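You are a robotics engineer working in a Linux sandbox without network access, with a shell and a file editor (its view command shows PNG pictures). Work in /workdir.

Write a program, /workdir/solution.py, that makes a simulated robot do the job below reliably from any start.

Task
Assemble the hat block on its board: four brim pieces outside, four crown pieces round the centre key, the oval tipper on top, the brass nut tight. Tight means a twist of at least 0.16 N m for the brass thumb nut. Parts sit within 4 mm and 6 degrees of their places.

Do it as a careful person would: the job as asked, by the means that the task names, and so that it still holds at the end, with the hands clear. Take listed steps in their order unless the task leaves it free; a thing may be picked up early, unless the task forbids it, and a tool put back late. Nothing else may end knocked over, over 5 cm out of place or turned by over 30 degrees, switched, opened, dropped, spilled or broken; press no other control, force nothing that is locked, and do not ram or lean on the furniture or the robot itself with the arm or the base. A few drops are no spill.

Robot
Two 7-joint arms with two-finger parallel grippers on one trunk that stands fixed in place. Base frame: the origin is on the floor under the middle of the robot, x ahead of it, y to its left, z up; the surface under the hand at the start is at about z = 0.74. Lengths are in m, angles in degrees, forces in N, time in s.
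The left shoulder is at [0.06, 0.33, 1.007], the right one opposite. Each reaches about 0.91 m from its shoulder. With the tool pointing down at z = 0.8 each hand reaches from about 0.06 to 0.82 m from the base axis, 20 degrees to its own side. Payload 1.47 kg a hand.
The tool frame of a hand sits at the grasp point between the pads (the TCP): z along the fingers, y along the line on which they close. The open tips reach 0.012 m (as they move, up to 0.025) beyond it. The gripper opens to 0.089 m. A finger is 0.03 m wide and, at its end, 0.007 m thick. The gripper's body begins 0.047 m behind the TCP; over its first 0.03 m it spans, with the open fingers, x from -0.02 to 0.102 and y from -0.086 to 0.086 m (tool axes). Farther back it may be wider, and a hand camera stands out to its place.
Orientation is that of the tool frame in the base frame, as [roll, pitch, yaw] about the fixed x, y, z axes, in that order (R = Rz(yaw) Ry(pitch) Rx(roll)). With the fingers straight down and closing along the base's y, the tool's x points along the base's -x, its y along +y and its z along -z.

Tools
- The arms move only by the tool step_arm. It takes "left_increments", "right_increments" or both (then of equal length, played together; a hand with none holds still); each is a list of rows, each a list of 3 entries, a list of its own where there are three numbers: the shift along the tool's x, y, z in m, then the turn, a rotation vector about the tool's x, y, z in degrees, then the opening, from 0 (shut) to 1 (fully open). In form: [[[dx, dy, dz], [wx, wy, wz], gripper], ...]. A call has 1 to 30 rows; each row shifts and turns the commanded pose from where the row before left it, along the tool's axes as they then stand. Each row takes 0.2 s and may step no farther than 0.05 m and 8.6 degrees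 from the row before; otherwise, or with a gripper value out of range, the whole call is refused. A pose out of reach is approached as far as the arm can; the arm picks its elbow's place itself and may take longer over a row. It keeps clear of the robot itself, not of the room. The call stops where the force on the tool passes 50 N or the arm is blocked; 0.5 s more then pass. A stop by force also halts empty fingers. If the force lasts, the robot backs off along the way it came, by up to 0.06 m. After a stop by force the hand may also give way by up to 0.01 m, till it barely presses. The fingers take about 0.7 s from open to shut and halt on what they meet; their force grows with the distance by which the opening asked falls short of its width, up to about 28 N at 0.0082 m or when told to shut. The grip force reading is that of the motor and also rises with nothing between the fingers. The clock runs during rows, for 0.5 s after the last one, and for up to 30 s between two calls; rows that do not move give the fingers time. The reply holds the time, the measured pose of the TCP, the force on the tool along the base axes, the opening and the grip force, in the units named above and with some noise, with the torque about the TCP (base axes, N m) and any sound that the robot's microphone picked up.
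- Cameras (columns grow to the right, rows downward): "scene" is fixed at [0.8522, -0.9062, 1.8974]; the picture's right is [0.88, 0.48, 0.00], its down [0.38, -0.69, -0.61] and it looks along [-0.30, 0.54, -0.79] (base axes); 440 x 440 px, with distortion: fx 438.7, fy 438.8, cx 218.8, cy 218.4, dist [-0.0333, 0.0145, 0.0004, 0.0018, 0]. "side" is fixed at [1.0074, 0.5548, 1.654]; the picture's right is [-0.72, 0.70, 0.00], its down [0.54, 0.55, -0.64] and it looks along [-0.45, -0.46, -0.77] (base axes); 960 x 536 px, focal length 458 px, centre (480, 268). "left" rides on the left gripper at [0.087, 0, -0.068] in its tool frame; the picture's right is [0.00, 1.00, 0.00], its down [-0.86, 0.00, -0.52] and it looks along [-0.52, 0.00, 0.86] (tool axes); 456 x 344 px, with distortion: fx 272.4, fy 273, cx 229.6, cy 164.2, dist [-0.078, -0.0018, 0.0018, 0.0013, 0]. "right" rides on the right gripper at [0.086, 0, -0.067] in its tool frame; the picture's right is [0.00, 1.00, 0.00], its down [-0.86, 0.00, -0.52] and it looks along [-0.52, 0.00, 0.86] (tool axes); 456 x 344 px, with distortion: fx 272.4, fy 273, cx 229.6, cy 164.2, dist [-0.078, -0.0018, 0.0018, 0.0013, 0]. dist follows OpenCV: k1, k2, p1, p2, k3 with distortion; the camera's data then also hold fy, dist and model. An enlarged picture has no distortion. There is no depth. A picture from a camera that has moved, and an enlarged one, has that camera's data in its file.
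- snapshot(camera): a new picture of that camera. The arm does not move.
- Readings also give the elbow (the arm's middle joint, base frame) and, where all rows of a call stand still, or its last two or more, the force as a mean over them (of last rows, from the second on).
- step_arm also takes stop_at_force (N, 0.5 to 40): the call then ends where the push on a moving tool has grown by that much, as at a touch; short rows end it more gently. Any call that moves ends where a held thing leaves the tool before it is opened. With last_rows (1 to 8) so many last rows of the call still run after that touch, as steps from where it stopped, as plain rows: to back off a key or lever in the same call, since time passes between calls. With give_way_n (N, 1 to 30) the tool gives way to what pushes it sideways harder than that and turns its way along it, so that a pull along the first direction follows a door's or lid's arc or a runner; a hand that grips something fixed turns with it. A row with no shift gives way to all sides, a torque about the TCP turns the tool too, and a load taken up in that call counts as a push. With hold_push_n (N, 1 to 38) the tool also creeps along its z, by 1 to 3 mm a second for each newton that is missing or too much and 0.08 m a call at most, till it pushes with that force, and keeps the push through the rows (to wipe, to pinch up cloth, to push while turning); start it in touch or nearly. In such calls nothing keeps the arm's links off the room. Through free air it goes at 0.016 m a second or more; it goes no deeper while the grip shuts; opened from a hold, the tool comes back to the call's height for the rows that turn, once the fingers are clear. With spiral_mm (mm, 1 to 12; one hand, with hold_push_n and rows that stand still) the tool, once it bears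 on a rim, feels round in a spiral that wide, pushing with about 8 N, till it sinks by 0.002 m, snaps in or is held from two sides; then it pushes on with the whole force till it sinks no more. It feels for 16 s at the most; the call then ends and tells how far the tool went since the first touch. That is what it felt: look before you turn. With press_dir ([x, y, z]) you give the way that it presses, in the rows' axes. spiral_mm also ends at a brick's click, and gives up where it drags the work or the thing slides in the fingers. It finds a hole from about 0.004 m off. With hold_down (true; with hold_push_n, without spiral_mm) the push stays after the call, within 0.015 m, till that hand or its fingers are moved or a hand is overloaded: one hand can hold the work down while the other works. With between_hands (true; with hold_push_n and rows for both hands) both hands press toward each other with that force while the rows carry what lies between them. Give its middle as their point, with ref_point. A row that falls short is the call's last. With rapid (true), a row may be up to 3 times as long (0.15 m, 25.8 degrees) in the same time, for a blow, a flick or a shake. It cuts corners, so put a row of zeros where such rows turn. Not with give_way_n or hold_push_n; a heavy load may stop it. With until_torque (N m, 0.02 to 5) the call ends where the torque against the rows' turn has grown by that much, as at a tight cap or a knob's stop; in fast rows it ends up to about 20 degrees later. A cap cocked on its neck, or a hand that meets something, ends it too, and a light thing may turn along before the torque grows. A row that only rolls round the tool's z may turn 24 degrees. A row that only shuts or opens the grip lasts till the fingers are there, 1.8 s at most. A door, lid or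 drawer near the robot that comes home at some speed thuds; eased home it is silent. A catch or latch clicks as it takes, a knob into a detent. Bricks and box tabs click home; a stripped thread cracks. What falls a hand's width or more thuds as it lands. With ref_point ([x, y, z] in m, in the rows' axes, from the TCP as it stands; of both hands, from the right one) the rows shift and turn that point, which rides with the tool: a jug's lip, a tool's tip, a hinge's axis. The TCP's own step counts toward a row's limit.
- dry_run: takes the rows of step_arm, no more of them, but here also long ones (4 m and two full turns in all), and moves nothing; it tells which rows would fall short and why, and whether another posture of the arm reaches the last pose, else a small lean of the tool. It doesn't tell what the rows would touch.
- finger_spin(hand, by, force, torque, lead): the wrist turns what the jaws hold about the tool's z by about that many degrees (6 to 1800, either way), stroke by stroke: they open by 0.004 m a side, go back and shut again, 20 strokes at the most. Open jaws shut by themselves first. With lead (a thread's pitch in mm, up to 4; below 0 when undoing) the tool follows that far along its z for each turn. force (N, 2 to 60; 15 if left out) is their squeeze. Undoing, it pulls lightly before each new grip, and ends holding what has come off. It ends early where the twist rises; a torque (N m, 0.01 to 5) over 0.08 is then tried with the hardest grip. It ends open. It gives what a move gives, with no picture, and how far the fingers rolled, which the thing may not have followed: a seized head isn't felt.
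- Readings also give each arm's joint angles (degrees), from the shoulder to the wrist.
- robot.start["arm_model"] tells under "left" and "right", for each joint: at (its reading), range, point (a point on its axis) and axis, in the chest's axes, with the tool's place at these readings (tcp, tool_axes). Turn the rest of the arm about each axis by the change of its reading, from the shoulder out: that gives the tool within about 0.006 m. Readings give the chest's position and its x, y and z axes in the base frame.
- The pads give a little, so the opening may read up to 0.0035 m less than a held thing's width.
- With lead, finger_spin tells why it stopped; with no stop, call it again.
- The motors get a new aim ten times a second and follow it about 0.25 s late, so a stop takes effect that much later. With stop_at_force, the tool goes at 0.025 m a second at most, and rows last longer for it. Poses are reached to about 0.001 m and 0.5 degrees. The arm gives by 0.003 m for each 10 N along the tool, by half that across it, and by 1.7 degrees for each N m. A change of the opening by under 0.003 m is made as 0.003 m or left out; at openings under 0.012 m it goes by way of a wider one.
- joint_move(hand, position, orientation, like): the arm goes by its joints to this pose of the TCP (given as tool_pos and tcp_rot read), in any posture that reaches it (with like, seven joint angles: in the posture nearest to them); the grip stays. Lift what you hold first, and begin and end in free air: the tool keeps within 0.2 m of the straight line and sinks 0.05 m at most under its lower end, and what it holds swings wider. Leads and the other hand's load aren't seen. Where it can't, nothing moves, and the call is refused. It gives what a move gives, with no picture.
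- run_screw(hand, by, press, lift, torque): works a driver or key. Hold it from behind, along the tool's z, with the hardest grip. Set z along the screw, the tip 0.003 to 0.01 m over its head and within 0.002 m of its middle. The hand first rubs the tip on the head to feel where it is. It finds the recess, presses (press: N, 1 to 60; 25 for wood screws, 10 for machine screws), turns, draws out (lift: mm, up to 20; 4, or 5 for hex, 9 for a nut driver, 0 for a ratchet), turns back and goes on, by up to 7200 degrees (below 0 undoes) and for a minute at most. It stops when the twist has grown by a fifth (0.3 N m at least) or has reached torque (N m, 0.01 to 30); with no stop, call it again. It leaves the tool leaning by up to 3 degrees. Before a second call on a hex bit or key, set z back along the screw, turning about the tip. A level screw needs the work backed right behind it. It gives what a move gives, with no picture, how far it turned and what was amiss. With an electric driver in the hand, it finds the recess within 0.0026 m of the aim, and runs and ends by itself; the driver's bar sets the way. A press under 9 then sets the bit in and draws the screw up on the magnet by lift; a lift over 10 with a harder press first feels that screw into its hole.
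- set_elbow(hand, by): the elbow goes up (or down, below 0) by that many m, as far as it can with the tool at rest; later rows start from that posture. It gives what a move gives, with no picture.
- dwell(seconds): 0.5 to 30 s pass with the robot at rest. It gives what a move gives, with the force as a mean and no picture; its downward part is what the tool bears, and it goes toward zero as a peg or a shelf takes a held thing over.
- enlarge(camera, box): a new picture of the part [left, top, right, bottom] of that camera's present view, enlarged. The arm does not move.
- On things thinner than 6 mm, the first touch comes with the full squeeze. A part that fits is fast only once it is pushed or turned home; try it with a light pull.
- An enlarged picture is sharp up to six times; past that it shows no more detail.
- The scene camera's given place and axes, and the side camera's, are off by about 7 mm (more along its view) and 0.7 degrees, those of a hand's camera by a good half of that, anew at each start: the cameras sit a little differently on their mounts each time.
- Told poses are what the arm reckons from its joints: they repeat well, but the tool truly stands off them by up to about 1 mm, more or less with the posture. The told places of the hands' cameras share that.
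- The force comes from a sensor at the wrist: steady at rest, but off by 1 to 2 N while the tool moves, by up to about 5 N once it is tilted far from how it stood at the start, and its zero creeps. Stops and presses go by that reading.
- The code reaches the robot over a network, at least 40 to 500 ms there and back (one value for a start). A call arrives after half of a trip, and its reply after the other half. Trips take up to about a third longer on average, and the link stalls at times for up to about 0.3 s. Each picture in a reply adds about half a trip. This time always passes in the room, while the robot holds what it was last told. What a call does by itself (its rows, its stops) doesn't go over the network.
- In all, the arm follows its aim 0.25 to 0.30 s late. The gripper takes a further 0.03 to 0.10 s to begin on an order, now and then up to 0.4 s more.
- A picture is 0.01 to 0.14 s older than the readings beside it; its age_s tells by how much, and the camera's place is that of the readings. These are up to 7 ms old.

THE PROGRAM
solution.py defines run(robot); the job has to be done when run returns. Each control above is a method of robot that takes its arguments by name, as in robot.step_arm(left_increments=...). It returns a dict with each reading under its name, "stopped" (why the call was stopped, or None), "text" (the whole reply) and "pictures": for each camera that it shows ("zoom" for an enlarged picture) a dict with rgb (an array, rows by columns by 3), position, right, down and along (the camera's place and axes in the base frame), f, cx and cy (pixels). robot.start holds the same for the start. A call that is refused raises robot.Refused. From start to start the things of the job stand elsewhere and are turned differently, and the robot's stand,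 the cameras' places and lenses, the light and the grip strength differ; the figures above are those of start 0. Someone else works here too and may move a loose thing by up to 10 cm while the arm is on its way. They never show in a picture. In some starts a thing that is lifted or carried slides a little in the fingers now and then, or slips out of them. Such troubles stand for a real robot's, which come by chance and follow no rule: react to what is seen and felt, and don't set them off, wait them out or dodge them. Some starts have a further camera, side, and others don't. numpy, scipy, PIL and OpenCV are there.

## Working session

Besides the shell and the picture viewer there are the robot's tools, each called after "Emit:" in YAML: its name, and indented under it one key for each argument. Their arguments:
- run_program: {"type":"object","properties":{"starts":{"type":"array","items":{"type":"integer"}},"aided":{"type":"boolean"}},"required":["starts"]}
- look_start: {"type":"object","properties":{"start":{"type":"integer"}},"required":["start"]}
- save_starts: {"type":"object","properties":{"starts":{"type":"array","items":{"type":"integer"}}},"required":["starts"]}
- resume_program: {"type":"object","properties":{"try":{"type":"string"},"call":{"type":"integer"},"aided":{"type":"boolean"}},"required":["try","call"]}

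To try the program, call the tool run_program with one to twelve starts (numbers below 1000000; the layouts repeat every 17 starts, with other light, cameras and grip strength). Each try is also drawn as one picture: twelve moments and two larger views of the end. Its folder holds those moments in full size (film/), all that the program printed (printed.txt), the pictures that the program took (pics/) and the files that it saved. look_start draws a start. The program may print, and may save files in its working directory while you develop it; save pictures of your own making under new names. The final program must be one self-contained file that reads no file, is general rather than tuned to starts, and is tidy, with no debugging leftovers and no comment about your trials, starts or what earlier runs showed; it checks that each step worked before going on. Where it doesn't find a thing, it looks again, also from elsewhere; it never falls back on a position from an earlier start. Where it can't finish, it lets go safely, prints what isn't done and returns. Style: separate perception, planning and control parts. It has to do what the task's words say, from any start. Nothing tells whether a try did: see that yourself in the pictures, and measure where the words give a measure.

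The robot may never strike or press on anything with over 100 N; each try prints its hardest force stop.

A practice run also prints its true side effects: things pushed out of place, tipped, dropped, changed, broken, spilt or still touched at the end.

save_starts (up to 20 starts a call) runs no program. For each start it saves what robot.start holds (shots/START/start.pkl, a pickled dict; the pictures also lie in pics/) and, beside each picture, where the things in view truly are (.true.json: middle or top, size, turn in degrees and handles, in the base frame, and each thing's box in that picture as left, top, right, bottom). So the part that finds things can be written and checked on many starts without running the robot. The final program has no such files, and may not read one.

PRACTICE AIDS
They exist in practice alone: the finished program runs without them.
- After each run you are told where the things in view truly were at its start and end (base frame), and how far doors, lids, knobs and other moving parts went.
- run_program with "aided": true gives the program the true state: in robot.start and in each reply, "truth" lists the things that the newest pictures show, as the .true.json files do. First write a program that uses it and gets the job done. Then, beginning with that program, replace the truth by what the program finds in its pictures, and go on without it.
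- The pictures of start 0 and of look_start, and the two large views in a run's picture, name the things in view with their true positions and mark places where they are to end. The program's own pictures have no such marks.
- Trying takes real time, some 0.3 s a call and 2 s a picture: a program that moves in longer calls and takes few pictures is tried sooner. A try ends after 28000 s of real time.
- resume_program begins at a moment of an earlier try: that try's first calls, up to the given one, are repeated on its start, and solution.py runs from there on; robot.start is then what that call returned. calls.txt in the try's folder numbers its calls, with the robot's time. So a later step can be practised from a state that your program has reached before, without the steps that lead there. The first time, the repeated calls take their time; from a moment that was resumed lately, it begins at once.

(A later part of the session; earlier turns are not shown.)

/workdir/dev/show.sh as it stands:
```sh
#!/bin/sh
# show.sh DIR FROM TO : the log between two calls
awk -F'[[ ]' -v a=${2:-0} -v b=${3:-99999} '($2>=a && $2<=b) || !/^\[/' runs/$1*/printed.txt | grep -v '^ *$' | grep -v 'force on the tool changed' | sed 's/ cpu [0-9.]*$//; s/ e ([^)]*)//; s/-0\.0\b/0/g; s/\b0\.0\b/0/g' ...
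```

```bash
cd /workdir && W=330 dev/show.sh 049_start124 150 372 | cut -c1-330
```

```text
[151 296]   square (0 0.3 0.2|0.1 -0.3 0.1)
[152 299]   feel  (0 0 -0.8|0.2 -0.3 0.1) [-0.4 -0.2 -1.4] 
[153 301]   feel  (0.1 0.4 -0.5|0.2 -0.3 0.2) [-0.3  0.4 -0.9] 
[154 302]   feel  (0 0.2 0.4|0.1 -0.4 0.1) [-0.1 -0.1 -1.1] 
[155 305]   feel TOUCH (0.6 0.1 2.6|0 -0.4 0.1) [-0.6 -0.4 -0.1] [4.6, 33.8, 16.9, 102.1, -13.1, 45.8, -64.9]
[156 305]   held 0.91 (0.1 0.1 -0.5|-0.1 0.1 0)
[157 307]   gap 58.1 -> 57.6 [-1.1 -0.2 -0.1]
[158 310]   feel  (-0.3 -0.7 -0.2|0 0 0) [-0.4 -0.4 -0.5] 
[166 316]   asm True 0.82 [475.5 143.3 740.9] -2.97 (-1.5 0.2 0|0 0 0.8) (0.3 0.3 0|0 0 0.1) (0.3 -0.3 0|0 0 0)
[166 316] INSP 0.93 0.93 0.93 TRUE board [0.476, 0.145] -3.0 lbp(0.1 0.7 -0.8|0 t0) lbp(-0.9 0.6 -0.8|1 t0) sbp(0.6 0.2 -0.8|0 t0)
[166 316] PLAN short brim piece left at [0.805 0.544] c3.9 p30 r-0 g(-3,-44) o73 seat[0.36 0.15]
[170 324]   loose 0.84 [804.  543.4 751.5] 4.7
[171 326]   gap 73.0 -> 72.9 [-0.4 -0.6  0. ]
[173 330]   feel  (0 -0.5 -0.2|0 0 0.2) [-0.7 -0.2 -0.1] 
[174 336]   feel  (0.3 0.6 1.0|0 0 0.1) [-0.6 -0.4 -0.1] 
[175 336]   loose 0.95 [804.2 543.2 751.5] 4.8
[176 338]   feel  (0.4 0.7 -0.4|0 0 0) [-0.4 -0.3 -0.2] 
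[177 340]   feel  (0.3 0.2 1.0|0 0 0) [-0.4 -0.2  0.2] 
[178 342]   gap 0 -> 50.7 [-0.4 -0.3  0. ]
[184 358]   held 0.98 (0.2 0.6 1.6|1.1 0.5 0)
[184 358]   asm True 0.77 [476.1 144.4 740.5] -2.97 (-1.5 0.3 0|0 0 0.8) (0.3 0.4 0|0 0 0.1) (0.3 -0.4 0|0 0 0)
[187 368]   feel  (-0.9 1.2 0.3|-0.2 0 0.1) [-0.6 -0.2 -1.2] 
[188 368]   held 0.93 (0.3 0.3 0.9|1.2 0.1 0)
[188 368]   asm True 0.80 [475.8 144.5 740.3] -2.98 (-1.5 0.2 0|0 0 0.8) (0.3 0.4 0|0 0 0.1) (0.3 -0.4 0|0 0 0)
[189 370]   feel  (0.9 -0.3 0|-0.1 0.2 0.3) [-0.5 -0.3 -1.4] 
[193 376]   square (0 0.3 -0.6|-0.2 0.3 0.1)
[194 379]   feel  (-0.4 -0.6 -0.1|-0.2 0.2 0.1) [-0.5 -0.3 -1.1] 
[195 381]   feel  (0.3 -0.5 -0.3|-0.2 0.2 0.2) [-0.2 -0.6 -1.2] 
[196 382]   feel  (0 0.5 0.3|-0.2 0.2 0.2) [ 0.  -0.2 -1.5] 
[197 384]   feel TOUCH (-0.1 0.4 3.2|-0.5 0.1 0.1) [ 0.   0.2 -0.4] [4.0, 1.9, 5.1, 148.0, 38.7, 48.9, -139.7]
[198 384]   held 0.96 (0.7 0.2 1.3|1.0 0 -0.1)
[199 386]   gap 57.2 -> 57.3 [-0.2 -0.4 -0.2]
[200 389]   feel  (-0.5 0.2 -0.8|0.4 0.2 0.1) [-0.1 -0.3 -0.4] 
[208 396]   asm True 0.83 [475.8 143.1 741.2] -3.00 (0.2 0.2 0|0 0 0.2) (0.3 -0.3 0|0 0 0) (0 0.6 0|0 0 0.2)
[208 396] INSP 0.91 0.92 0.94 0.91 TRUE board [0.476, 0.145] -3.0 lbp(0.1 0.7 -0.8|0 t0) lbp(-0.9 0.6 -0.8|1 t0) sbp(0.6 0.2 -0.8|0 t0) sbp(1.6 0.3 -0.8|0 t0)
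[208 396] PLAN short crown piece right at [ 0.44  -0.073] c0.0 p0 r0 g(-4,-0) o77 seat[0.41 0.15]
[213 408]   loose 0.95 [440.5 -72.8 790. ] -108.9
[214 410]   gap 76.7 -> 76.8 [ 0.2  0.4 -0.5]
[216 416]   feel  (-0.1 0.5 0|0 0 -0.2) [ 0.3  0.6 -0.3] 
[217 416]   loose 0.94 [440.3 -73.5 790. ] -109.0
[218 418]   feel  (0.2 -0.2 0.2|0 0 -0.1) [ 0.   0.6 -0.6] 
[219 421]   feel  (0.6 -0.5 -0.1|0 0 -0.1) [0.1 0.6 0. ] 
[220 423]   gap 0 -> 54.0 [0.2 0.8 0. ]
[224 431]   held 0.89 (0.2 0.7 1.5|0 0.7 0)
[224 431]   asm True 0.82 [476.5 144.3 740.4] -3.01 (0.2 0.3 0|0 0 0.2) (0.3 -0.3 0|0 0 0) (0 0.6 0|0 0 0.2)
[227 441]   feel  (0.1 0.1 1.1|0.1 0.1 -0.2) [ 0.   0.7 -1.4] 
[229 441]   held 0.90 (0.3 0.6 0.5|0 0.6 0)
[229 441]   asm True 0.83 [476.4 144.3 740.7] -3.00 (0.3 0.4 0|0 0 0.2) (0.3 -0.3 0|0 0 0) (0 0.6 0|0 0 0.2)
[230 444]   feel  (0.2 0.2 0|0.2 0.4 -0.1) [-0.1  0.6 -1.8] 
[234 450]   square (0.2 0 0.1|0.2 0.4 -0.1)
[235 453]   feel  (0.5 -0.1 -0.2|0.2 0.4 -0.1) [-0.1  0.5 -2. ] 
[236 456]   feel TOUCH (0.3 0.3 2.2|0 0.2 -0.2) [-0.1  0.8 -0.4] [51.1, 32.2, 2.1, 93.5, -0.7, 54.6, 56.5]
[237 456]   held 0.72 (0.4 0.8 1.2|0 0.8 0)
[238 459]   feel  (0.3 -0.3 0|0 0 0) [ 0.6  0.4 -1.1] 
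[239 460]   gap 60.5 -> 60.3 [0.  0.2 0. ]
[240 463]   feel  (0.3 -0.4 0|0.1 -0.1 0) [ 0.4  0.8 -0.3] 
[248 468]   asm True 0.87 [476.2 143.3 741. ] -2.99 (0.4 -0.3 0|0 0 0) (0.1 0.6 0|0 0 0.1) (0.5 -0.2 0|0 0 -0.3)
[248 468] INSP 0.91 0.93 0.93 0.91 0.82 TRUE board [0.476, 0.145] -3.0 lbp(0.1 0.7 -0.8|0 t0) lbp(-0.9 0.6 -0.8|1 t0) sbp(0.6 0.2 -0.8|0 t0) sbp(1.6 0.3 -0.8|0 t0) scp(1.3 0.4 -0.3|0 t0)
[248 468] PLAN short crown piece right at [ 0.466 -0.17 ] c0.0 p0 r0 g(-4,0) o77 seat[0.54 0.14]
[252 476]   loose 0.91 [ 466.  -169.4  790. ] -28.7
[253 478]   gap 76.7 -> 76.8 [0.5 0.6 0. ]
[255 484]   feel  (0.3 -0.6 0.5|0 0 0) [-0.1  0.7 -0.1] 
[256 484]   loose 0.89 [ 465.9 -169.4  790. ] -28.6
[257 486]   feel  (-0.3 0.5 0.5|0 0 -0.1) [ 0.2  0.5 -0.3] 
[258 489]   feel  (-0.4 0.4 0.1|0 0 -0.1) [-0.3  0.8  0.5] 
[259 491]   gap 0 -> 54.0 [-0.2  0.6  0.4]
[263 500]   held 0.94 (0.2 0.8 1.6|0 -0.3 0)
[263 500]   asm True 0.75 [476.9 144.5 740.8] -2.98 (0.4 -0.3 0|0 0 0) (0.1 0.6 0|0 0 0.1) (0.5 -0.2 0|0 0 -0.3)
[265 503]   feel  (0.1 -0.3 0|0.1 0 0) [ 0.3  1.  -1.6] 
[267 511]   feel  (-0.7 -0.4 -0.2|0.1 -0.1 -0.1) [-0.4  0.5 -2.2] 
[268 511]   held 0.94 (0.1 0.6 1.8|0 -0.2 0)
[268 511]   asm True 0.83 [476.6 144.2 740.6] -2.95 (0.4 -0.2 0|0 0 0) (0.1 0.6 0|0 0 0.1) (0.5 -0.2 0|0 0 -0.3)
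[269 512]   feel  (-0.4 0.3 0.6|0.1 -0.1 0) [-0.1  0.6 -1.9] 
[269 512]   square (-0.4 0.3 0.6|0.1 -0.1 0)
[270 516]   feel  (-0.2 0.4 0|0 -0.1 0) [ 0.   0.9 -2. ] 
[271 518]   feel TOUCH (0.2 0.3 5.9|0.1 -0.1 0) [ 0.   0.7 -1.2] [38.7, 47.1, 9.9, 68.5, -8.2, 64.8, 52.0]
[272 518]   held 0.95 (-0.1 0.8 1.8|0 -0.3 0)
[273 522]   stopped step_arm stopped in row 1 (right hand): it sank and bears again, or is held from two sides; the commanded pose is now the measured one
[273 522]   spin ['right_tool_pos: [0.5324, 0.1414, 0.842]', 'right_tcp_rot: [180.0, -0.3, -3.6]', 'right_wrist_force: [-0.6, 0.4, 0]', 'right_ft_torque: [-0.09, -0.02, 0.01]', 'right_finger_gap: 0.054', 'right_finger_force: 27.8', 'the right tool went since the first touch: [-0.0013, -0.001, -0.006]', 'stopped in row 1 (right h
[274 523]   feel  (0 0.2 0|-0.1 0 -0.1) [0.  0.3 0. ] 
[274 523]   WIGGLE True [0.  0.3 0. ]
[275 523]   held 0.96 (0.2 0.6 1.3|0 -0.1 0)
[276 525]   feel TOUCH (-0.8 0.3 -0.1|-0.1 0 -0.1) [-1.   1.1 -0.3] [38.7, 47.4, 9.8, 68.9, -8.2, 64.2, 52.0]
[277 526]   gap 60.5 -> 60.3 [-0.3  0.7 -0.2]
[278 529]   feel  (-0.4 -0.6 0|0 0 0) [-0.1  0.3 -0.2] 
[286 535]   asm True 0.86 [475.8 143.5 740.9] -2.98 (0.1 0.6 0|0 0 0.1) (0.5 -0.2 0|0 0 -0.3) (0.3 -0.4| -0.2)
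[286 535] INSP 0.91 0.93 0.91 0.90 0.82 0.73 TRUE board [0.476, 0.145] -3.0 lbp(0.1 0.7 -0.8|0 t0) lbp(-0.9 0.6 -0.8|1 t0) sbp(0.6 0.2 -0.8|0 t0) sbp(1.6 0.3 -0.8|0 t0) scp(1.3 0.4 -0.3|0 t0) scp(0.4 -0.6 -0.3|0 t0)
[286 535] PLAN long crown piece right at [ 0.615 -0.334] c0.3 p0 r0 g(-14,3) o75 seat[0.47 0.09]
[290 543]   loose 0.94 [ 614.9 -333.9  790. ] 151.3
[291 544]   gap 74.8 -> 74.7 [-0.2  0.4  0.1]
[293 551]   feel  (0.2 -0.2 -1.0|-0.4 -0.3 0) [-0.2  0.6 -0.1] 
[294 551]   loose 0.89 [ 614.8 -334.1  790. ] 151.3
[295 553]   feel  (0.9 -0.1 0.1|-0.3 -0.3 0) [0.2 0.6 0.2] 
[296 556]   feel  (0.3 -0.2 0.5|-0.4 -0.3 0) [-0.4  0.3  0. ] 
[297 558]   gap 0 -> 52.5 [-1.2  1.4  2.8]
[301 568]   held 0.92 (-0.8 1.1 0.3|0 0.1 0)
[301 568]   asm True 0.76 [476.8 144.  740.6] -2.98 (0.1 0.6 0|0 0 0.1) (0.5 -0.2 0|0 0 -0.3) (0.2 -0.5| -0.1)
[304 578]   feel  (0.5 0.1 0.2|-0.2 -0.2 0.1) [-0.2  0.4 -3.4] 
[305 578]   held 0.79 (-0.7 0.9 0.1|-0.1 0 0)
[305 578]   asm True 0.75 [476.6 144.2 740.7] -2.96 (0.1 0.6 0|0 0 0.1) (0.5 -0.2 0|0 0 -0.3) (0 -0.6| -0.1)
[306 581]   feel  (0.3 -0.5 0.7|-0.2 -0.1 0) [-0.1  0.9 -3.4] 
[310 587]   square (0.5 -0.1 -0.6|-0.4 -0.1 0.1)
[311 590]   feel  (0.4 0.2 0.3|-0.3 -0.1 0.1) [ 0.3  0.6 -3.5] 
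[312 592]   feel  (0.3 -0.7 0.3|-0.4 -0.1 0.1) [-0.5  0.2 -3.2] 
[313 593]   feel  (0.3 0.1 1.2|-0.3 -0.2 0) [ 0.2 -0.5 -1.7] 
[314 594]   feel TOUCH (0 0.3 13.1|-0.2 -0.3 0.1) [-0.7 -0.2 -2.4] [31.4, 31.3, 14.6, 97.2, -7.5, 50.2, 51.5]
[315 594]   held 0.95 (-0.8 1.2 0|0 0 0)
[316 612]   spin ['right_tool_pos: [0.4869, 0.0862, 0.8399]', 'right_tcp_rot: [-176.6, -0.5, -3.4]', 'right_wrist_force: [0.3, 0.8, 2.7]', 'right_ft_torque: [0.13, -0.14, -0.01]', 'right_finger_gap: 0.0525', 'right_finger_force: 28.1', 'the right tool went since the first touch: [-0.0018, -0.0016, -0.0003]'] None
[317 613]   feel  (-0.3 0.1 0.3|0.1 0.1 1.0) [0.5 0.8 3.9] 
[317 613]   WIGGLE False [0.5 0.8 3.9]
[318 613]   held 0.96 (-0.6 1.1 0.3|-0.1 0 0)
[318 613] SAY The long crown piece did not go in; trying again.
[318 613]   TRUTH scp[0.536, 0.146, 0.811] y-6.0 t2 lcp[0.472, 0.088, 0.822] y178.0 t3
[320 616]   held 0.92 (-0.8 1.0 0.5|-0.1 -0.1 0.1)
[320 616]   asm True 0.71 [476.5 144.2 740.5] -2.95 (0.1 0.6 0|0 0 0.1) (0.5 -0.1 0|0 0 -0.3) (0.1 -0.6| -0.1)
[321 618]   feel  (0.2 0 -0.8|0 -0.3 0.2) [-0.1  0.8 -3. ] 
[325 624]   square (-0.4 0.9 0|0.2 0 0.2)
[326 627]   feel  (-0.1 -0.1 0.7|0.2 0 0.2) [ 0.   0.3 -3.5] 
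[327 629]   feel  (0.3 -0.2 0.1|0.2 0 0.2) [-0.2  0.3 -3.6] 
[328 630]   feel  (0.6 0.2 0.6|0.3 -0.1 0.2) [ 0.1  1.  -2.7] 
[329 631]   feel TOUCH (0.3 0.2 12.4|0.5 -0.3 0.1) [ 0.6  0.8 -2. ] [31.4, 31.0, 14.3, 98.0, -6.7, 49.1, 50.6]
[330 631]   held 0.94 (-0.9 1.1 0.5|-0.1 0.1 -0.1)
[331 649]   spin ['right_tool_pos: [0.4865, 0.0885, 0.8397]', 'right_tcp_rot: [-176.2, -0.5, -3.7]', 'right_wrist_force: [0.6, 0.8, 3.8]', 'right_ft_torque: [0.13, -0.13, -0.01]', 'right_finger_gap: 0.0525', 'right_finger_force: 28.0', 'the right tool went since the first touch: [-0.0026, 0.0002, -0.0003]'] None
[332 650]   feel  (-0.2 -0.2 0.3|-0.2 0.1 0.6) [0.8 0.8 3.5] 
[332 650]   WIGGLE False [0.8 0.8 3.5]
[333 650]   held 0.96 (-0.7 1.5 0|0 0.3 0)
[333 650] SAY The long crown piece did not go in; trying again.
[333 650]   TRUTH scp[0.534, 0.147, 0.812] y-6.0 t2 lcp[0.472, 0.09, 0.822] y178.0 t3
[335 652]   held 0.92 (-0.8 1.3 0.3|-0.2 0.1 -0.1)
[335 652]   asm True 0.68 [476.8 144.  740.6] -2.93 (0.1 0.6 0|0 0 0.1) (0.6 -0.1 0|0 0 -0.3) (0.1 -0.6| -0.1)
[336 654]   feel  (-0.1 -0.4 0.4|0 0.1 0.4) [-0.2  0.8 -3.8] 
[340 660]   square (0 0.2 -0.2|0.1 -0.3 0.4)
[341 663]   feel  (0.2 -0.3 0.2|0 -0.3 0.4) [ 0.2  0.3 -3.4] 
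[342 664]   feel  (0.2 0.4 0.5|0 -0.3 0.4) [ 0.1  0.5 -3.1] 
[343 666]   feel TOUCH (0.5 -0.2 0.3|0.1 -0.3 0.4) [-0.3 -0.2 -3.2] [31.9, 31.1, 13.8, 97.7, -6.5, 49.6, 50.4]
[344 666]   held 0.96 (-0.8 1.2 0.6|-0.3 0 0.1)
[345 668]   feel TOUCH (0 -0.3 12.0|0 0 0) [-0.7 -0.2 -2.5] [31.9, 31.0, 13.8, 97.9, -6.5, 49.4, 50.3]
[346 668]   held 0.96 (-0.6 1.4 0.5|-0.1 0.2 0)
[347 677]   stopped step_arm stopped in row 1 (right hand): it sank and bears again, or is held from two sides; the commanded pose is now the measured one
[347 677]   spin ['right_tool_pos: [0.4873, 0.089, 0.8339]', 'right_tcp_rot: [-176.6, 0.4, 0]', 'right_wrist_force: [1.7, 1.9, -1.2]', 'right_ft_torque: [-0.1, 0.09, -0.09]', 'right_finger_gap: 0.0525', 'right_finger_force: 28.1', 'the right tool went since the first touch: [-0.0005, 0.0013, -0.0052]', 'stopped in row 1 (right h
[348 679]   feel  (0.2 -0.6 -0.4|-0.1 0 0.1) [ 0.   0.5 -3.4] 
[348 679]   WIGGLE True [ 0.   0.5 -3.4]
[349 679]   held 0.97 (-0.6 1.1 0.5|-0.5 -0.5 -0.3)
[349 679] SAY The long crown piece did not go in; trying again.
[349 679]   TRUTH lcp[0.471, 0.089, 0.816] y178.0 t3
[351 680]   held 0.88 (-0.8 0.8 0.5|-0.7 -1.6 0)
[351 680]   asm True 0.70 [476.6 144.1 740.4] -2.92 (0.1 0.6 0|0 0 0.1) (0.6 -0.1 0|0 0 -0.3) (0.1 -0.5| -0.1)
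[352 683]   feel  (-0.6 -0.6 0.4|0.2 0 0) [-0.2  0.7 -3.2] 
[352 683]   square (-0.6 -0.6 0.4|0.2 0 0)
[353 686]   feel  (0.2 -0.3 -1.6|0.2 0 0) [ 0.2  0.6 -3.7] 
[354 687]   feel  (0 0.8 0.7|0.2 0 0) [-0.2  0.5 -3.6] 
[355 688]   feel  (0.4 -0.4 0.1|0.2 0 0) [ 0.1  0.5 -3.4] 
[356 690]   feel TOUCH (-0.2 -0.5 9.9|0.5 -0.2 0.1) [ 0.2  0.7 -3.3] [32.2, 30.2, 13.2, 100.1, -7.0, 46.3, 51.1]
[357 690]   held 0.93 (-0.8 1.1 0.3|-0.6 -1.5 -0.1)
[358 702]   stopped step_arm stopped in row 1 (right hand): it sank and bears again, or is held from two sides; the commanded pose is now the measured one
[358 702]   spin ['right_tool_pos: [0.4876, 0.0899, 0.8296]', 'right_tcp_rot: [-175.9, -1.2, -1.8]', 'right_wrist_force: [1.2, 1.2, -1.8]', 'right_ft_torque: [-0.08, 0.02, -0.06]', 'right_finger_gap: 0.0525', 'right_finger_force: 27.8', 'the right tool went since the first touch: [-0.0018, 0.0032, -0.008]', 'stopped in row 1 (ri
[359 703]   feel  (-0.1 -0.4 -0.1|0 0.1 0.2) [ 0.8  0.9 -3. ] 
[359 703]   WIGGLE True [ 0.8  0.9 -3. ]
[360 703]   held 0.95 (-0.7 1.0 0.2|-0.7 -2.0 -0.4)
[361 705]   feel  (0.5 0.5 -0.1|0.1 0.1 0.1) [ 0.5  0.9 -3.3] 
[362 706]   gap 59.0 -> 59.1 [1.1 1.  0.6]
[363 710]   feel  (-1.0 -0.7 -0.7|0.1 0.1 0.2) [-0.1  0.3 -0.6] 
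[371 715]   asm True 0.74 [476.  143.7 740.7] -2.87 (0.4 -0.1 0|0 0 -0.3) (0.1 -0.5| -0.1) (1.3 -1.1 0|0 0 -0.2)
[371 715] SAY The short crown piece does not sit well.
[371 715]   TRUTH 
[371 715] SAY The short crown piece does not sit well.
[371 715]   TRUTH 
[371 715] INSP 0.82 0.94 0.91 0.89 0.87 TRUE board [0.476, 0.145] -3.0 lbp(0.1 0.7 -0.8|0 t0) lbp(-0.9 0.6 -0.8|1 t0) sbp(0.6 0.2 -0.8|0 t0) sbp(1.6 0.3 -0.8|0 t0) scp(-0.4 -4.7 -0.3|-1 t0) scp(-3.0 7.2 -0.3|-2 t0) lcp(1.2 -1.1 -0.3|0 t0)
[371 715] PLAN long crown piece left at [0.472 0.091] c5.3 p15 r13 g(1,4) o58 FETCH[0.37 0.39] lean 0->0
```

```bash
cd /workdir && head -c 29000 src/3_planning.py
```

```text
# ======================================================================================
# Planning
# ======================================================================================

SHOULDERS = {"left": np.array([0.06, 0.33, 1.007]), "right": np.array([0.06, -0.33, 1.007])}
SIDES = {"left": 1, "right": -1}
UPPER_ARM, FOREARM, WRIST_OFFSET, TOOL_LENGTH = 0.2977, 0.3512, 0.076, 0.247
ARM_FOLDED = 0.135
TWIST_LIMIT = 150 * DEG
STEEPEST = 53 * DEG
TRAVEL_Z = TABLE_Z + 0.18


def heading_of(hand, point):
    x, y = point[:2] - SHOULDERS[hand][:2]
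    return np.arctan2(y, x)


def wrist_span(hand, pose):
    """The vector from the shoulder to the wrist, and how far the last joint is twisted."""
    axis = pose[:3, 2]
    flange = pose[:3, 3] - TOOL_LENGTH * axis - SHOULDERS[hand]
    out = flange - 0.15 * UP
    out = unit(out - (out @ axis) * axis)
    twist = np.arctan2(np.cross(pose[:3, 0], out) @ axis, out @ pose[:3, 0])
    return flange - WRIST_OFFSET * out, twist


def reach_to_spare(hand, pose):
    """How far a tool pose lies within the arm's reach; negative where it is out of it."""
    span, twist = wrist_span(hand, pose)
    if abs(twist) > TWIST_LIMIT:
        return -1.0
    length = np.linalg.norm(span)
    return min(UPPER_ARM + FOREARM - length, length - ARM_FOLDED, np.linalg.norm(span[:2]) - ARM_FOLDED + 0.025)


def pulled_in(hand, pose, spare=0.012):
    """The pose, moved level towards or away from the shoulder as far as it takes to be in reach."""
    for _ in range(4):
        span = wrist_span(hand, pose)[0]
        longest = np.sqrt(max((UPPER_ARM + FOREARM - spare) ** 2 - span[2] ** 2, 0.04))
        shortest = np.sqrt(max((ARM_FOLDED + 0.005) ** 2 - span[2] ** 2, (ARM_FOLDED - 0.02) ** 2))
        length = np.linalg.norm(span[:2])
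        pose = shifted(pose, unit(span * (1, 1, 0)) * (np.clip(length, shortest, longest) - length))
    return pose


def posture(hand, pose):
    """Rough joint angles, in degrees, that reach a tool pose with the elbow up."""
    span, twist = wrist_span(hand, pose)
    length = np.clip(np.linalg.norm(span), 0.14, UPPER_ARM + FOREARM - 0.001)
    elbow = np.arccos((UPPER_ARM ** 2 + FOREARM ** 2 - length ** 2) / (2 * UPPER_ARM * FOREARM))
    lift = np.arccos((UPPER_ARM ** 2 + length ** 2 - FOREARM ** 2) / (2 * UPPER_ARM * length))
    shoulder = np.arctan2(np.hypot(*span[:2]), span[2]) - lift - 10.2 * DEG
    bend = 202.9 * DEG - elbow
    lean = np.arctan2(pose[:2, 2] @ unit(span[:2]), -pose[2, 2])
    heading = np.arctan2(span[1], span[0])
    side = SIDES[hand]
    return np.array([-side * heading, shoulder, 0, bend, 0, np.pi - shoulder - bend - lean, side * twist]) / DEG


def swing(hand, start, end, shares):
    """Poses on the way from start to end, round the shoulder and never through the last joint's stop."""
    def polar(pose):
        yaw, tilt = split_turn(pose)
        heading = heading_of(hand, pose[:3, 3])
        radius = np.linalg.norm(pose[:2, 3] - SHOULDERS[hand][:2])
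        return np.r_[radius, heading, pose[2, 3], wrap(yaw - heading), tilt]

    first, last = polar(start), polar(end)
    poses = []
    for radius, heading, z, twist, *tilt in first + np.outer(shares, last - first):
        x, y = SHOULDERS[hand][:2] + radius * np.array([np.cos(heading), np.sin(heading)])
        poses.append(tool_pose((x, y, z), heading + twist) @ make_pose(turn=tilt))
    return poses


def rise(hand, pose, load=None):
    """The corners of the way up to where the gripper, and a load given in its frame, pass over everything.

    It leads straight up as far as the arm reaches, and from there at a slant.
    """
    points = gripper_solid(0).vertices if load is None else np.r_[gripper_solid(0).vertices, load.corners]
    height = TRAVEL_Z - apply(pose, points)[:, 2].min()
    if height < 2 * MM:
        return []
    top = pulled_in(hand, shifted(pose, height * UP), 0.005 + 0.05 * height)
    if np.linalg.norm((top - pose)[:2, 3]) < MM:
        return [top]
    steps = (shifted(pose, step * UP) for step in np.arange(5 * MM, height, 5 * MM))
    return [[pose, *itertools.takewhile(lambda step: reach_to_spare(hand, step) > 6 * MM, steps)][-1], top]


def along(corners, stride):
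    """Poses at short intervals on the straight ways between poses that are turned alike."""
    yield corners[0]
    for start, end in zip(corners, corners[1:]):
        count = int(pose_gap(start, end)[0] / stride) + 1
        yield from (start + (end - start) * step / count for step in range(1, count + 1))


def parking(hand):
    return tool_pose((0.27, 0.58 * SIDES[hand], 1.1), 50 * DEG * SIDES[hand])


def viewpoint(hand, target, distance, twist, pitch=CAMERA_LEAN):
    """A tool pose from which the hand's camera looks at a point; at full pitch it looks straight down."""
    pose = tool_pose((0, 0, 0), heading_of(hand, np.asarray(target)) + twist, pitch)
    sight = apply(pose, CAMERA_SIGHT)
    return pulled_in(hand, shifted(pose, target - distance * sight - apply(pose, CAMERA_IN_TOOL)), 0.03)


def survey_views(hand, round_number=0):
    """Viewpoints that cover a hand's half of the table; each round has other ones."""
    side = SIDES[hand]
    stations = ((0.34, 0.47, 0.48, 65, 31), (0.62, 0.50, 0.48, -30, 31), (0.70, 0.25, 0.46, 25, 31),
                (0.48, 0.33, 0.38, 0, 31), (0.40, 0.10, 0.46, -70, 31), (0.44, 0.22, 0.42, -135, 5),
                (0.50, 0.28, 0.42, 125, 5))
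    jitter = np.random.default_rng(round_number).uniform(-1, 1, (len(stations), 3)) * (round_number > 0)
    return [viewpoint(hand, (x + 0.08 * dx, side * (y + 0.1 * dy), TABLE_Z), distance,
                      side * np.clip(twist + 30 * turn, -135, 135) * DEG, pitch * DEG)
            for (x, y, distance, twist, pitch), (dx, dy, turn) in zip(stations, jitter)]


def views_around(hand, point, laden):
    """Viewpoints round a point of the table; with a level tool for a hand that holds something."""
    stations = ((-50, 0), (0, 0), (50, 0)) if laden else ((-115, -3), (-35, -3), (0, 31), (45, -3), (115, -3))
    return [viewpoint(hand, (point[0], point[1], TABLE_Z + 0.02), 0.42, twist * DEG, pitch * DEG)
            for twist, pitch in stations]


def overview(hand, scene):
    """A viewpoint over the board that shows all of it."""
    target = scene.board.pose[:3, 3] + 0.025 * UP
    views = [viewpoint(hand, target, 0.36, twist * DEG, pitch * DEG) for pitch in (31, 22, 12) for twist in (0, 90, -90)]
    misses = [np.linalg.norm(np.cross(apply(inverse(view), target) - CAMERA_IN_TOOL, CAMERA_SIGHT)) for view in views]
    return views[np.argmin(np.maximum(misses, 0.02))]


def nearest_hand(point):
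    return min(HANDS, key=lambda hand: np.linalg.norm(point[:2] - SHOULDERS[hand][:2]))


class Grip:
    """A way to hold a part: the tool's pose and the pinched faces' normal in the part's frame, and the width there."""

    def __init__(self, pose, width, cost=0.0, normal=None):
        self.pose, self.width, self.cost = pose, width, cost
        self.normal = pose[:3, 1] if normal is None else np.array(normal)

    def way_out(self, thing):
        """The shift, upwards along the pinched faces, that takes the fingertips clear of the part."""
        normal = thing.pose[:3, :3] @ self.normal
        way = unit(UP - normal[2] * normal)
        tips = apply(thing.pose @ self.pose, gripper_solid(self.width).tips)
        return way * np.clip((thing.corners @ way).max() - (tips @ way).min() + 4 * MM, 0.04, 0.07)


def grip_sites(shape):
    """Where an upright part can be pinched: middle, closing direction, width, heights of tips and wall, cost."""
    if shape in (LONG_BRIM, SHORT_BRIM):
        a, b = (BRIM_INNER + BRIM_WIDTH / 2 - 0.5) * MM
        for off in (0, 8, -8, 16, -16, 22, -22):
            t = (off + (90 if shape is LONG_BRIM else 0)) * DEG
            middle = np.array([a * np.cos(t), b * np.sin(t)]) - shape.seat[:2]
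            yield middle, np.arctan2(a * np.sin(t), b * np.cos(t)), 51 * MM, 9.7 * MM, 20 * MM, abs(off) / 16
    elif shape is SHORT_CROWN:
        yield (-4 * MM, 0), np.pi / 2, 54.7 * MM, 60 * MM, 95 * MM, 0
    elif shape is LONG_CROWN:
        for x in (0, 13.8, -13.8):
            yield (x * MM, 2.9 * MM), np.pi / 2, 52.8 * MM, 45.5 * MM, 100 * MM, abs(x) / 40
    elif shape is KEY:
        yield (0, 0), np.pi / 2, 21.6 * MM, 102.8 * MM, 117 * MM, 0
        yield (0, 0), 0, 29.6 * MM, 102.8 * MM, 117 * MM, 0.2
    elif shape is TIPPER:
        for x in (0, 20, -20):
            yield (x * MM, 0), np.pi / 2, 52 * MM, 3 * MM, 13 * MM, abs(x) / 12
    else:
        for closing in np.arange(0, np.pi, np.pi / 8):
            yield (0, 0), closing, 38.2 * MM, 4 * MM, 17.5 * MM, 0


def pinch(middle, closing, width, tips, wall, pitch, roll=0.0):
    """The tool pose whose pads reach down to the given height and bear on the wall about its middle."""
    pose = tool_pose((0, 0, 0), closing - np.pi / 2, pitch, roll)
    x, z = np.meshgrid(np.linspace(-PAD_HALF_WIDTH, PAD_HALF_WIDTH, 31), tip_reach(width) - np.arange(38) * MM)
    pad = apply(pose, np.c_[x.ravel(), np.zeros(x.size), z.ravel()])
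    lift = tips + abs(np.sin(roll)) * (width / 2 + 8 * MM) - pad[:, 2].min()
    bearing = pad[pad[:, 2] <= pad[:, 2].min() + wall - tips].mean(axis=0)
    return shifted(pose, (middle[0] - bearing[0], middle[1] - bearing[1], lift))


def palm_clear(shape, pose, margin):
    skin = gripper_solid(0.05).skin
    return shape.distance(apply(pose, skin[skin[:, 2] < -0.045][::3])).min() > margin


@lru_cache(maxsize=None)
def grips_for(shape, fetching):
    """Grips on a part from its top. For fetching it, the tool may also lean sideways."""
    grips = []
    for middle, closing, width, tips, wall, cost in grip_sites(shape):
        pitches = (0,) if shape is NUT and not fetching else (0, 8, -8, 15, -15, 22, 30, 38)
        rolls = (0, 7, -7, 13, -13) if fetching and wall > 15 * MM else (0,)
        for flip, pitch, roll in itertools.product((0, np.pi), pitches, rolls):
            low = min(tips, 4 * MM) if roll and tips < 0.02 else tips
            pose = pinch(middle, closing + flip, width, low, wall, pitch * DEG, roll * DEG)
            if palm_clear(shape, pose, 2 * MM):
                grips.append(Grip(pose, width, cost + abs(pitch) / 20 + (pitch / 30) ** 2 + abs(roll) / 3,
                                  (np.cos(closing), np.sin(closing), 0)))
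    return grips


def grips_all_round(shape):
    """Grips on a tall part from all sides."""
    lines = {KEY: [((0, 0, z), closing, width) for z in (50, 30, 70) for closing, width in ((0, 60), (90, 54))],
             SHORT_CROWN: [((0, 0, 45), 90, 54.7), ((0, 0, 25), 90, 54.7), ((1.7, 0, 35), 0, 66.3)],
             LONG_CROWN: [((x, 2.9, 40), 90, 52.8) for x in (0, 14, -14)]}
    for (middle, closing, width), flip, pitch in itertools.product(lines[shape], (0, 180), range(0, 360, 15)):
        for back in (0, 10, 20, 28):
            pose = tool_pose(np.array(middle) * MM, (closing + flip - 90) * DEG, pitch * DEG) @ make_pose(-back * MM * UP)
            if palm_clear(shape, pose, 8 * MM):
                yield Grip(pose, width * MM, back / 15 + abs(middle[2] - 45) / 25)


def grips_for_turning(shape):
    """Steep grips that allow a quarter turn from upside down onto the edge, or from the edge onto the underside."""
    width, back, count = {TIPPER: (52 * MM, 13 * MM, 2), NUT: (38.2 * MM, 5.5 * MM, 4)}.get(shape, (0, 0, 0))
    upside_down = make_pose(shape.high[2] * UP, (np.pi, 0, 0))
    for yaw in np.linspace(0, 2 * np.pi, count, endpoint=False):
        for frame, pitch in ((upside_down, 52 * DEG), (np.eye(4), -38 * DEG)):
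            middle = -np.sign(pitch) * back * np.array([np.cos(yaw), np.sin(yaw)])
            yield Grip(frame @ pinch(middle, yaw + np.pi / 2, width, 3 * MM, 19 * MM, pitch), width, 3)


@lru_cache(maxsize=None)
def grips_when_fallen(shape):
    return [*grips_for(shape, True), *(grips_all_round if shape in TALL else grips_for_turning)(shape)]


def clear_of(obstacles, points, margin):
    return points[:, 2].min() > TABLE_Z + 1.5 * MM and all(thing.distance(points) >= margin for thing in obstacles)


def nearby(obstacles, pose):
    return [thing for thing in obstacles if np.linalg.norm((thing.middle - pose[:3, 3])[:2]) < thing.shape.radius + 0.25]


def passable(hand, tool, gap, obstacles, load, margin, way_out):
    """Whether the gripper can stand at a pose and leave it, at first by this shift, with its load if it has one."""
    corners = [tool, shifted(tool, way_out)]
    if min(reach_to_spare(hand, pose) for pose in corners) < 6 * MM:
        return False
    near, corners = nearby(obstacles, tool), corners + rise(hand, corners[1], load)
    if not all(clear_of(near, apply(pose, gripper_solid(gap).skin), margin) for pose in along(corners, 0.02)):
        return False
    slant = corners[-2:] if load and len(corners) == 4 else []
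    return not slant or all(thing.distance(apply(pose, load.skin)) > 2.5 * MM or pose_gap(pose, slant[0])[0] < 4 * MM
                            for pose in along(slant, 5 * MM) for thing in near)


def opening_for(hand, thing, grip, obstacles, cramped):
    """The opening with which the fingers can come down on a part, or None if there is no way."""
    tool, load = thing.pose @ grip.pose, Thing(thing.shape, inverse(grip.pose))
    others = [other for other in obstacles if other is not thing]
    for spare, margin in ((11, 3), (6, 3), (4, 2), (2.5, 0.7))[:4 if cramped else 2]:
        gap = min(grip.width + 2 * spare * MM, FULL_GAP)
        if passable(hand, tool, gap, others, load, margin * MM, grip.way_out(thing)):
            return gap
    return None


def hover_height(shape):
    """How far above its seat a part is clear of all that it has to fit into."""
    return {KEY: SPINDLE_TOP - FLOOR + 6, TIPPER: 40, NUT: 22}.get(shape, 29) * MM


def way_in(shape, seat):
    """Poses that lead a part from its hovering place into its seat.

    Pieces that go between two others come down further out and close in from the side, which eases
    those into place. The long crown pieces lean outwards on their outer foot so that the gripper's body
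    passes the spindle.
    """
    hover = hover_height(shape) / MM
    way = {LONG_CROWN: ((2.8, hover), (2.8, 11), (-0.3, 10), (0, 9), (0, 0)),
           SHORT_BRIM: ((8, hover), (8, 11), (-0.3, 10), (0, 9), (0, 0)),
           NUT: ((0, hover), (0, 15), (0, THREAD_START)),
           SHORT_CROWN: ((-0.4, hover), (-0.4, 12), (-0.4, 0)),
           KEY: ((0, hover), (0, hover - 14), (0, 106), (0, 92), (0, 50), (0, 8), (0, 0))
           }.get(shape, ((0, hover), (0, 11), (0, 0)))
    lean = turned(np.eye(4), (-3 * DEG * (shape is LONG_CROWN), 0, 0), (0, shape.high[1], 0))
    outward = unit(shape.seat * (1, 1, 0))
    return [seat @ make_pose((out * outward + height * UP) * MM) @ lean for out, height in way]


RELEASE_SPARE = 2.5 * MM


def can_seat(hand, shape, grip, seat, scene, margin=0.7 * MM):
    """Whether a part that is held with this grip can be put on that seat; the nut also has to be spun there."""
    load = Thing(shape, inverse(grip.pose))
    tool = way_in(shape, seat)[-1] @ grip.pose
    if shape is NUT and (abs(wrist_span(hand, tool)[1]) > 60 * DEG or np.linalg.norm(load.middle[:2]) > 3 * MM
                         or slant_of(grip.pose) > 4 * DEG):
        return False
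    return passable(hand, tool, grip.width + 2 * RELEASE_SPARE, scene.things, load, margin, hover_height(shape) * UP)


def strain(hand, pose):
    """A cost for working near the end of the arm's reach or of its last joint's range, or across the chest."""
    twist, inward = abs(wrist_span(hand, pose)[1]), -SIDES[hand] * heading_of(hand, pose[:3, 3])
    return (max(0, 1 - reach_to_spare(hand, pose) / 0.03) + 0.3 * (twist / TWIST_LIMIT) ** 4
            + max(0, inward - 58 * DEG) / (4 * DEG))


class Move:
    """A plan to take a part with a hand and bring it to a goal: its seat, or a place on the table."""

    def __init__(self, hand, thing, grip, opening, goal, seating):
        self.hand, self.thing, self.grip, self.opening = hand, thing, grip, opening
        self.goal, self.seating = goal, seating
        self.means = hand, grip


def takes(thing, fetching, failures):
    """Each hand and grip that reach a part, with a cost that grows with their past failures."""
    grips = grips_when_fallen(thing.shape) if fetching and not thing.standing else grips_for(thing.shape, fetching)
    for hand, grip in itertools.product(HANDS, grips):
        tool = thing.pose @ grip.pose
        in_view = tool[2, :3] @ CAMERA_SIGHT < -0.45
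        if failures[hand, grip] < 3 and in_view and slant_of(tool) < STEEPEST and reach_to_spare(hand, tool) > 0:
            cost = grip.cost + strain(hand, tool) + 0.3 * (hand != nearest_hand(thing.middle))
            yield cost + max(0, failures[hand, grip] - 1) + slant_of(tool) / (25 * DEG) * (not thing.standing), hand, grip


def plan_seating(scene, things, failures, cramped=False):
    """The best way to bring one of these parts straight to a seat, or None."""
    options = [(cost + strain(hand, seat @ grip.pose), hand, thing, grip, seat)
               for thing in things for seat in scene.free_seats(thing.shape)
               for cost, hand, grip in takes(thing, False, failures) if reach_to_spare(hand, seat @ grip.pose) > 0]
    for _, hand, thing, grip, seat in sorted(options, key=lambda option: option[0]):
        if can_seat(hand, thing.shape, grip, seat, scene.without(thing)):
            opening = opening_for(hand, thing, grip, scene.things, cramped)
            if opening:
                return Move(hand, thing, grip, opening, seat, True)
    return None


def within_haunts(scene, points, margin):
    """Which points lie by this margin inside the area where things have stood, and so surely on the table."""
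    area = ConvexHull(np.concatenate(scene.haunts)).equations
    return (points[:, :2] @ area[:, :2].T + area[:, 2]).max(axis=1) < -margin


def free_places(scene, size, near):
    """Points of the table with this much room round them, the nearest first."""
    spots = np.mgrid[0.25:0.8:0.03, -0.6:0.6:0.03].reshape(2, -1).T
    spots = spots[within_haunts(scene, spots, 0.6 * size)]
    for thing in scene.things:
        outline = ConvexHull(thing.corners[:, :2]).equations
        spots = spots[(spots @ outline[:, :2].T + outline[:, 2]).max(axis=1) > size + 0.015]
    return spots[np.argsort(np.linalg.norm(spots - near[:2], axis=1))]


def resting(shape, pose):
    """The pose moved so that the shape rests on the level of the table with its middle over the origin."""
    thing = Thing(shape, pose)
    return shifted(pose, -np.r_[thing.middle[:2], thing.raised])


def on_end(thing):
    return thing.shape is TIPPER and abs(thing.pose[2, 0]) > 0.9


def swivel(tool, thing):
    """Tool poses that lead a thing from its end down onto its underside, and the thing's pose after them.

    It turns between the pads, while the tool straightens up and bears on it so that its foot does not slip.
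    """
    pads = apply(tool, (tip_reach(0.052) - 6 * MM) * UP)
    foot = np.r_[thing.pose[:2, 3], TABLE_Z]
    over = unit(np.cross(thing.pose[:3, 2], UP))
    straight = unit(np.cross(UP, tool[:3, 2])) * slant_of(tool)
    poses = [shifted(tool, -depth * MM * UP) for depth in (2, 4)]
    for share in np.linspace(0, 1, 21):
        point = turned(make_pose(pads - 6 * MM * UP), share * 84 * DEG * over, foot)[:3, 3]
        poses.append(shifted(turned(tool, share * straight, pads), point - pads))
    flat = turned(thing.pose, np.pi / 2 * over, foot)
    return poses, flat_pose(*flat[:2, 3], TABLE_Z, yaw_of(flat))


def places_to_put(scene, hand, grip, stance):
    """Poses on the table, well within the hand's reach, at which it can put down a thing in its stance."""
    rest = Thing(stance.shape, resting(stance.shape, stance.pose))
    load, gap, tool = Thing(stance.shape, inverse(grip.pose)), grip.width + 0.014, rest.pose @ grip.pose
    if slant_of(tool) > STEEPEST or not clear_of((), apply(tool, gripper_solid(gap).skin), 0):
        return
    tools = [tool, swivel(tool, rest)[0][-1]] if on_end(rest) else [tool]
    size = 2 * rest.shape.radius if on_end(rest) else np.linalg.norm(rest.corners[:, :2], axis=1).max()
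    for spot in free_places(scene, size, (scene.board.middle + SHOULDERS[hand]) / 2)[:120:3]:
        for twist in (0, 45, -45, 90, -90, 130, -130):
            place = flat_pose(*spot, 0, heading_of(hand, spot) + twist * DEG - split_turn(tool)[0])
            if all(passable(hand, place @ pose, gap, scene.things, load, 3 * MM, 0.03 * UP) for pose in tools):
                yield place @ rest.pose


def stances(thing):
    """The ways in which a part could be put down, the best first: upright, on the nearest side, or as it is.

    A tipper or nut that is upside down is turned over by way of its edge.
    """
    lean, flat = lean_of(thing.pose), thing.shape in TURNABLE
    if flat and (lean > 135 * DEG or on_end(thing)):
        poses = [make_pose(turn=np.pi / 2 * np.array(axis)) for axis in ((0, 1, 0), (0, -1, 0), (1, 0, 0), (-1, 0, 0))]
    else:
        poses = [np.eye(4)] if flat or lean < 20 * DEG else [np.eye(4), squared(thing.pose), thing.pose]
    return [Thing(thing.shape, pose) for pose in poses]


def can_go_on(scene, thing):
    """Whether there is a next step towards its seat for a part that has been put down."""
    if thing.standing:
        return plan_seating(scene, [thing], Counter())
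    if thing.shape is NUT:
        return plan_shift(scene, thing, Counter(), False)
    return thing.shape not in TALL or lean_of(thing.pose) > 120 * DEG or plan_tipping(scene, thing, Counter(), False)


def handy_place(scene, hand, grip, stance, wanted=()):
    """A place for a part in the hand from which it can be dealt with, or else a wanted one can; or None."""
    for place in itertools.islice(places_to_put(scene, hand, grip, stance), 60):
        thing = Thing(stance.shape, place)
        after = scene.supposing(thing)
        if (any(itertools.islice(direct_moves(after, wanted, Counter(), True), 1 + len(wanted))) if wanted
                else can_go_on(after, thing)):
            return place
    return None


def plan_shift(scene, thing, failures, cramped, wanted=()):
    """A way to move a part to a handy place on the table, or None."""
    ranked = sorted(takes(thing, True, failures), key=lambda option: option[0])
    for stance in stances(thing):
        fitting = ((hand, grip) for _, hand, grip in ranked if slant_of(stance.pose @ grip.pose) < STEEPEST)
        options = ((hand, grip, opening_for(hand, thing, grip, scene.things, cramped)) for hand, grip in fitting)
        for hand, grip, opening in itertools.islice((option for option in options if option[2]), 4):
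            place = handy_place(scene.without(thing), hand, grip, stance, wanted)
            if place is not None:
                return Move(hand, thing, grip, opening, place, False)
    return None


class Stroke:
    """A plan to move a part that cannot be gripped by bearing on it with the fingertips.

    Each leg is a push to be kept up, in newtons, and the tool's poses; the first is where the tips touch the part.
    """

    GAP = 0.02

    def __init__(self, hand, thing, legs, kind):
        self.hand, self.thing, self.legs = hand, thing, legs
        self.means = hand, kind


def plan_stroke(scene, thing, touch, way, lean, legs, kind, failures, margin):
    """The best way for the fingertips to stay on a part while they lead it along, or None.

    The tool leans the way it goes. Touch is the stretch of the part that the tips bear on, from their
    trailing edge forwards. Each leg is a push and the poses that the part goes through.
    """
    gripper, options = gripper_solid(Stroke.GAP), []
    others = nearby([other for other in scene.things if other is not thing], thing.pose)
    stages = [Thing(thing.shape, pose) for _, poses in legs for pose in poses]
    across = np.cross(UP, way)
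    for hand, flip, slant in itertools.product(HANDS, (1, -1), (0, 10, 20, -10)):
        outward = unit((thing.middle - SHOULDERS[hand]) * (1, 1, 0))
        tilt = make_pose(turn=np.cross(UP, lean * way - slant * DEG * (outward - bool(lean) * (outward @ way) * way)))
        tool = tilt @ tool_pose((0, 0, 0), np.arctan2(*(flip * way)[1::-1]))
        stretch = np.array([point + side * across for point in touch for side in (-0.014, 0.014)])
        spots = apply(inverse(stages[0].pose), stretch)
        tips = apply(tilt, stretch - touch[0] - PAD_HALF_WIDTH * way - tip_reach(Stroke.GAP) * UP)
        tool_legs = [(push, [shifted(tool, max(apply(pose, spots) - tips, key=UP.dot)) for pose in poses])
                     for push, poses in legs]
        cost = abs(slant) / 8 + 0.3 * (flip < 0) + strain(hand, tool_legs[0][1][0]) + failures[hand, kind]
        if sum(failures[either, kind] for either in HANDS) < 2:
            options.append((cost, hand, tool_legs))
    body = gripper.skin[gripper.skin[:, 2] < -0.04]
    for _, hand, tool_legs in sorted(options, key=lambda option: option[0]):
        path = [pose for _, poses in tool_legs for pose in poses]
        if (all(passable(hand, pose, Stroke.GAP, others, None, margin, 0.03 * UP) for pose in (path[0], path[-1]))
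                and all(clear_of(others, apply(pose, gripper.skin), margin) and stage.distance(apply(pose, body)) > MM
                        for pose, stage in zip(path[::2], stages[::2]))):
            return Stroke(hand, thing, tool_legs, kind)
    return None


def laid_flat(thing):
    """The part as it would rest on the table on the side that is nearest to facing down."""
    return Thing(thing.shape, shifted(resting(thing.shape, squared(thing.pose)), thing.middle * (1, 1, 0)))


def plan_tipping(scene, thing, failures, cramped):
    """A way to stand a fallen part up: bear on the upper rim of its underside and draw that over the lower rim.

    The fingertips aim below the rim, so that the arm's give makes them press: hard at first, for the
    friction, and lightly once the part is well up and its lower rim slides in under it.
    """
    flat = laid_flat(thing)
    distance, angle = thing.offset_from(flat.pose)
    if thing.shape is NUT or abs(lean_of(flat.pose) - np.pi / 2) > DEG or distance > 7 * MM or angle > 25 * DEG:
        return None
    way, underside = -flat.pose[:3, 2], flat.skin[thing.shape.skin[:, 2] < 0.1 * MM]
    rim, pivot = (underside[abs(underside[:, 2] - end) < 1.5 * MM].mean(axis=0)
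                  for end in (underside[:, 2].max(), underside[:, 2].min()))

    def tipped(degrees, depth, slide):
        return shifted(turned(flat.pose, np.cross(UP, way) * degrees * DEG, pivot), -(depth * UP + slide * way) * MM)

    others = nearby([other for other in scene.things if other is not thing], thing.pose)
    sweeps = [Thing(thing.shape, tipped(degrees, -3, degrees / 10)).skin for degrees in (35, 60, 90)]
    if not (clear_of(others, np.concatenate(sweeps), 0 if cramped else 4 * MM)
            and within_haunts(scene, sweeps[-1], -0.02).all()):
        return None
    over = [tipped(*stage) for stage in zip((0, 0, 0, 5, 10, 16, 22, 30, 38, 49, 60, 76, 80),
                                            (0, 7, 14, 14, 14, 13, 12, 8, 5, 3, 2, 1, 9),
                                            (0, 0, 0, 0, 0, 0, 0, 0, 1, 2, 4, 6, 6))]
    away = [tipped(80, 4, -1), tipped(80, 0, -9)]
    return plan_stroke(scene, thing, (rim - 10 * MM * way, rim), way, 5 * DEG, [(0, over), (0, away)], "tipping",
                       failures, 0 if cramped else 3 * MM)


def plan_dragging(scene, thing, failures):
    """A way to drag a fallen part off what it lies on, or to where there is room to stand it up."""
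    top = thing.skin[np.linalg.norm((thing.skin - thing.middle)[:, :2], axis=1) < 0.015]
    summit = np.r_[thing.middle[:2], top[:, 2].max()]
    rest = scene.without(thing)
    others = nearby(rest.things, thing.pose)
    for length, heading in itertools.product((0.04, 0.07, 0.1, 0.14, 0.18, 0.23), np.arange(0, 360, 30) * DEG):
        way = np.array([np.cos(heading), np.sin(heading), 0])
        after = Thing(thing.shape, shifted(laid_flat(thing).pose, length * way))
        room = [min((other.distance(thing.skin + way * step) for other in others), default=1)
                for step in np.arange(0, length, 0.01)]
        if (min(room) > min(room[0], 3 * MM) - 3 * MM and clear_of(rest.things, after.skin + 3 * MM * UP, 8 * MM)
                and within_haunts(scene, after.corners, -0.01).all()
                and (after.standing or plan_tipping(rest.supposing(after), after, Counter(), False))):
            poses = [shifted(thing.pose, way * step) for step in np.arange(0, length + 5 * MM, 4 * MM)]
            legs = [(15, poses[start:start + 25]) for start in range(0, len(poses), 25)]
            touch = summit + np.outer((-1, 1), PAD_HALF_WIDTH * way)
            stroke = plan_stroke(scene, thing, touch
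```

```bash
cd /workdir && tail -c +29001 src/3_planning.py; for p in "short brim" "long brim" "short crown" "long crown" "centre key" "tipper" "thumb nut"; do echo "$p: plans $(cat runs/0[2-4][0-8]_*/printed.txt | grep "PLAN $p" | grep -c seat) noGo $(cat runs/0[2-4][0-8]_*/printed.txt | grep -c "The $p.* did not go in")"; done; grep -c "long crown piece did not go" runs/0[2-4]*/printed.txt | grep -v ":0"; grep -c "key did not go" runs/0[2-4]*/printed.txt | grep -v ":0"
```

```text
, way, 0, legs, "dragging", failures, 2 * MM)
            if stroke:
                return stroke
    return None


def direct_moves(scene, things, failures, cramped):
    """Moves that seat one of these parts or bring it nearer to that, the best first; None stands for each that fails."""
    due = [thing for thing in things if len(scene.mounted) >= PARTS.index(thing.shape)]
    yield plan_seating(scene, due, failures, cramped)
    for thing in things:
        yield plan_tipping(scene, thing, failures, cramped)
    for thing in things:
        yield plan_shift(scene, thing, failures, cramped)
        yield None if thing.standing else plan_dragging(scene, thing, failures)


def possible_moves(scene, shape, failures):
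    """Moves towards mounting a part of this shape, the most direct first; None stands for each that fails.

    A loose part that lies on the board is dealt with first. Last comes clearing other parts out of the way.
    """
    strays = [thing for thing in scene.loose if not thing.standing and scene.board.distance(thing.skin) < 0.025]
    things = strays or [thing for thing in scene.loose if thing.shape is shape]
    for cramped in (False, True):
        yield from direct_moves(scene, things, failures, cramped)
    for other in scene.loose:
        if other not in things and any(direct_moves(scene.without(other), things, failures, False)):
            yield plan_shift(scene, other, failures, True, wanted=things)
    latest = sorted(scene.mounted, key=lambda thing: -PARTS.index(thing.shape))[:3]
    if latest and latest[0].shape is not NUT:
        too_early = PARTS.index(latest[0].shape) > PARTS.index(shape)
        if too_early or strays and any(direct_moves(scene.without(*latest), strays, failures, True)):
            yield plan_shift(scene, latest[0], failures, True)
short brim: plans 84 noGo 8
long brim: plans 102 noGo 1
short crown: plans 84 noGo 0
long crown: plans 81 noGo 11
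centre key: plans 39 noGo 17
tipper: plans 39 noGo 1
thumb nut: plans 52 noGo 58
runs/021_start7/printed.txt:9
runs/021_start9/printed.txt:2
runs/049_start124/printed.txt:3
runs/049_start126/printed.txt:6
runs/023_start11/printed.txt:1
runs/042_start115/printed.txt:1
runs/042_start117/printed.txt:1
runs/043_start202/printed.txt:11
runs/045_start202/printed.txt:3
runs/049_start125/printed.txt:8
runs/049_start127/printed.txt:1
```

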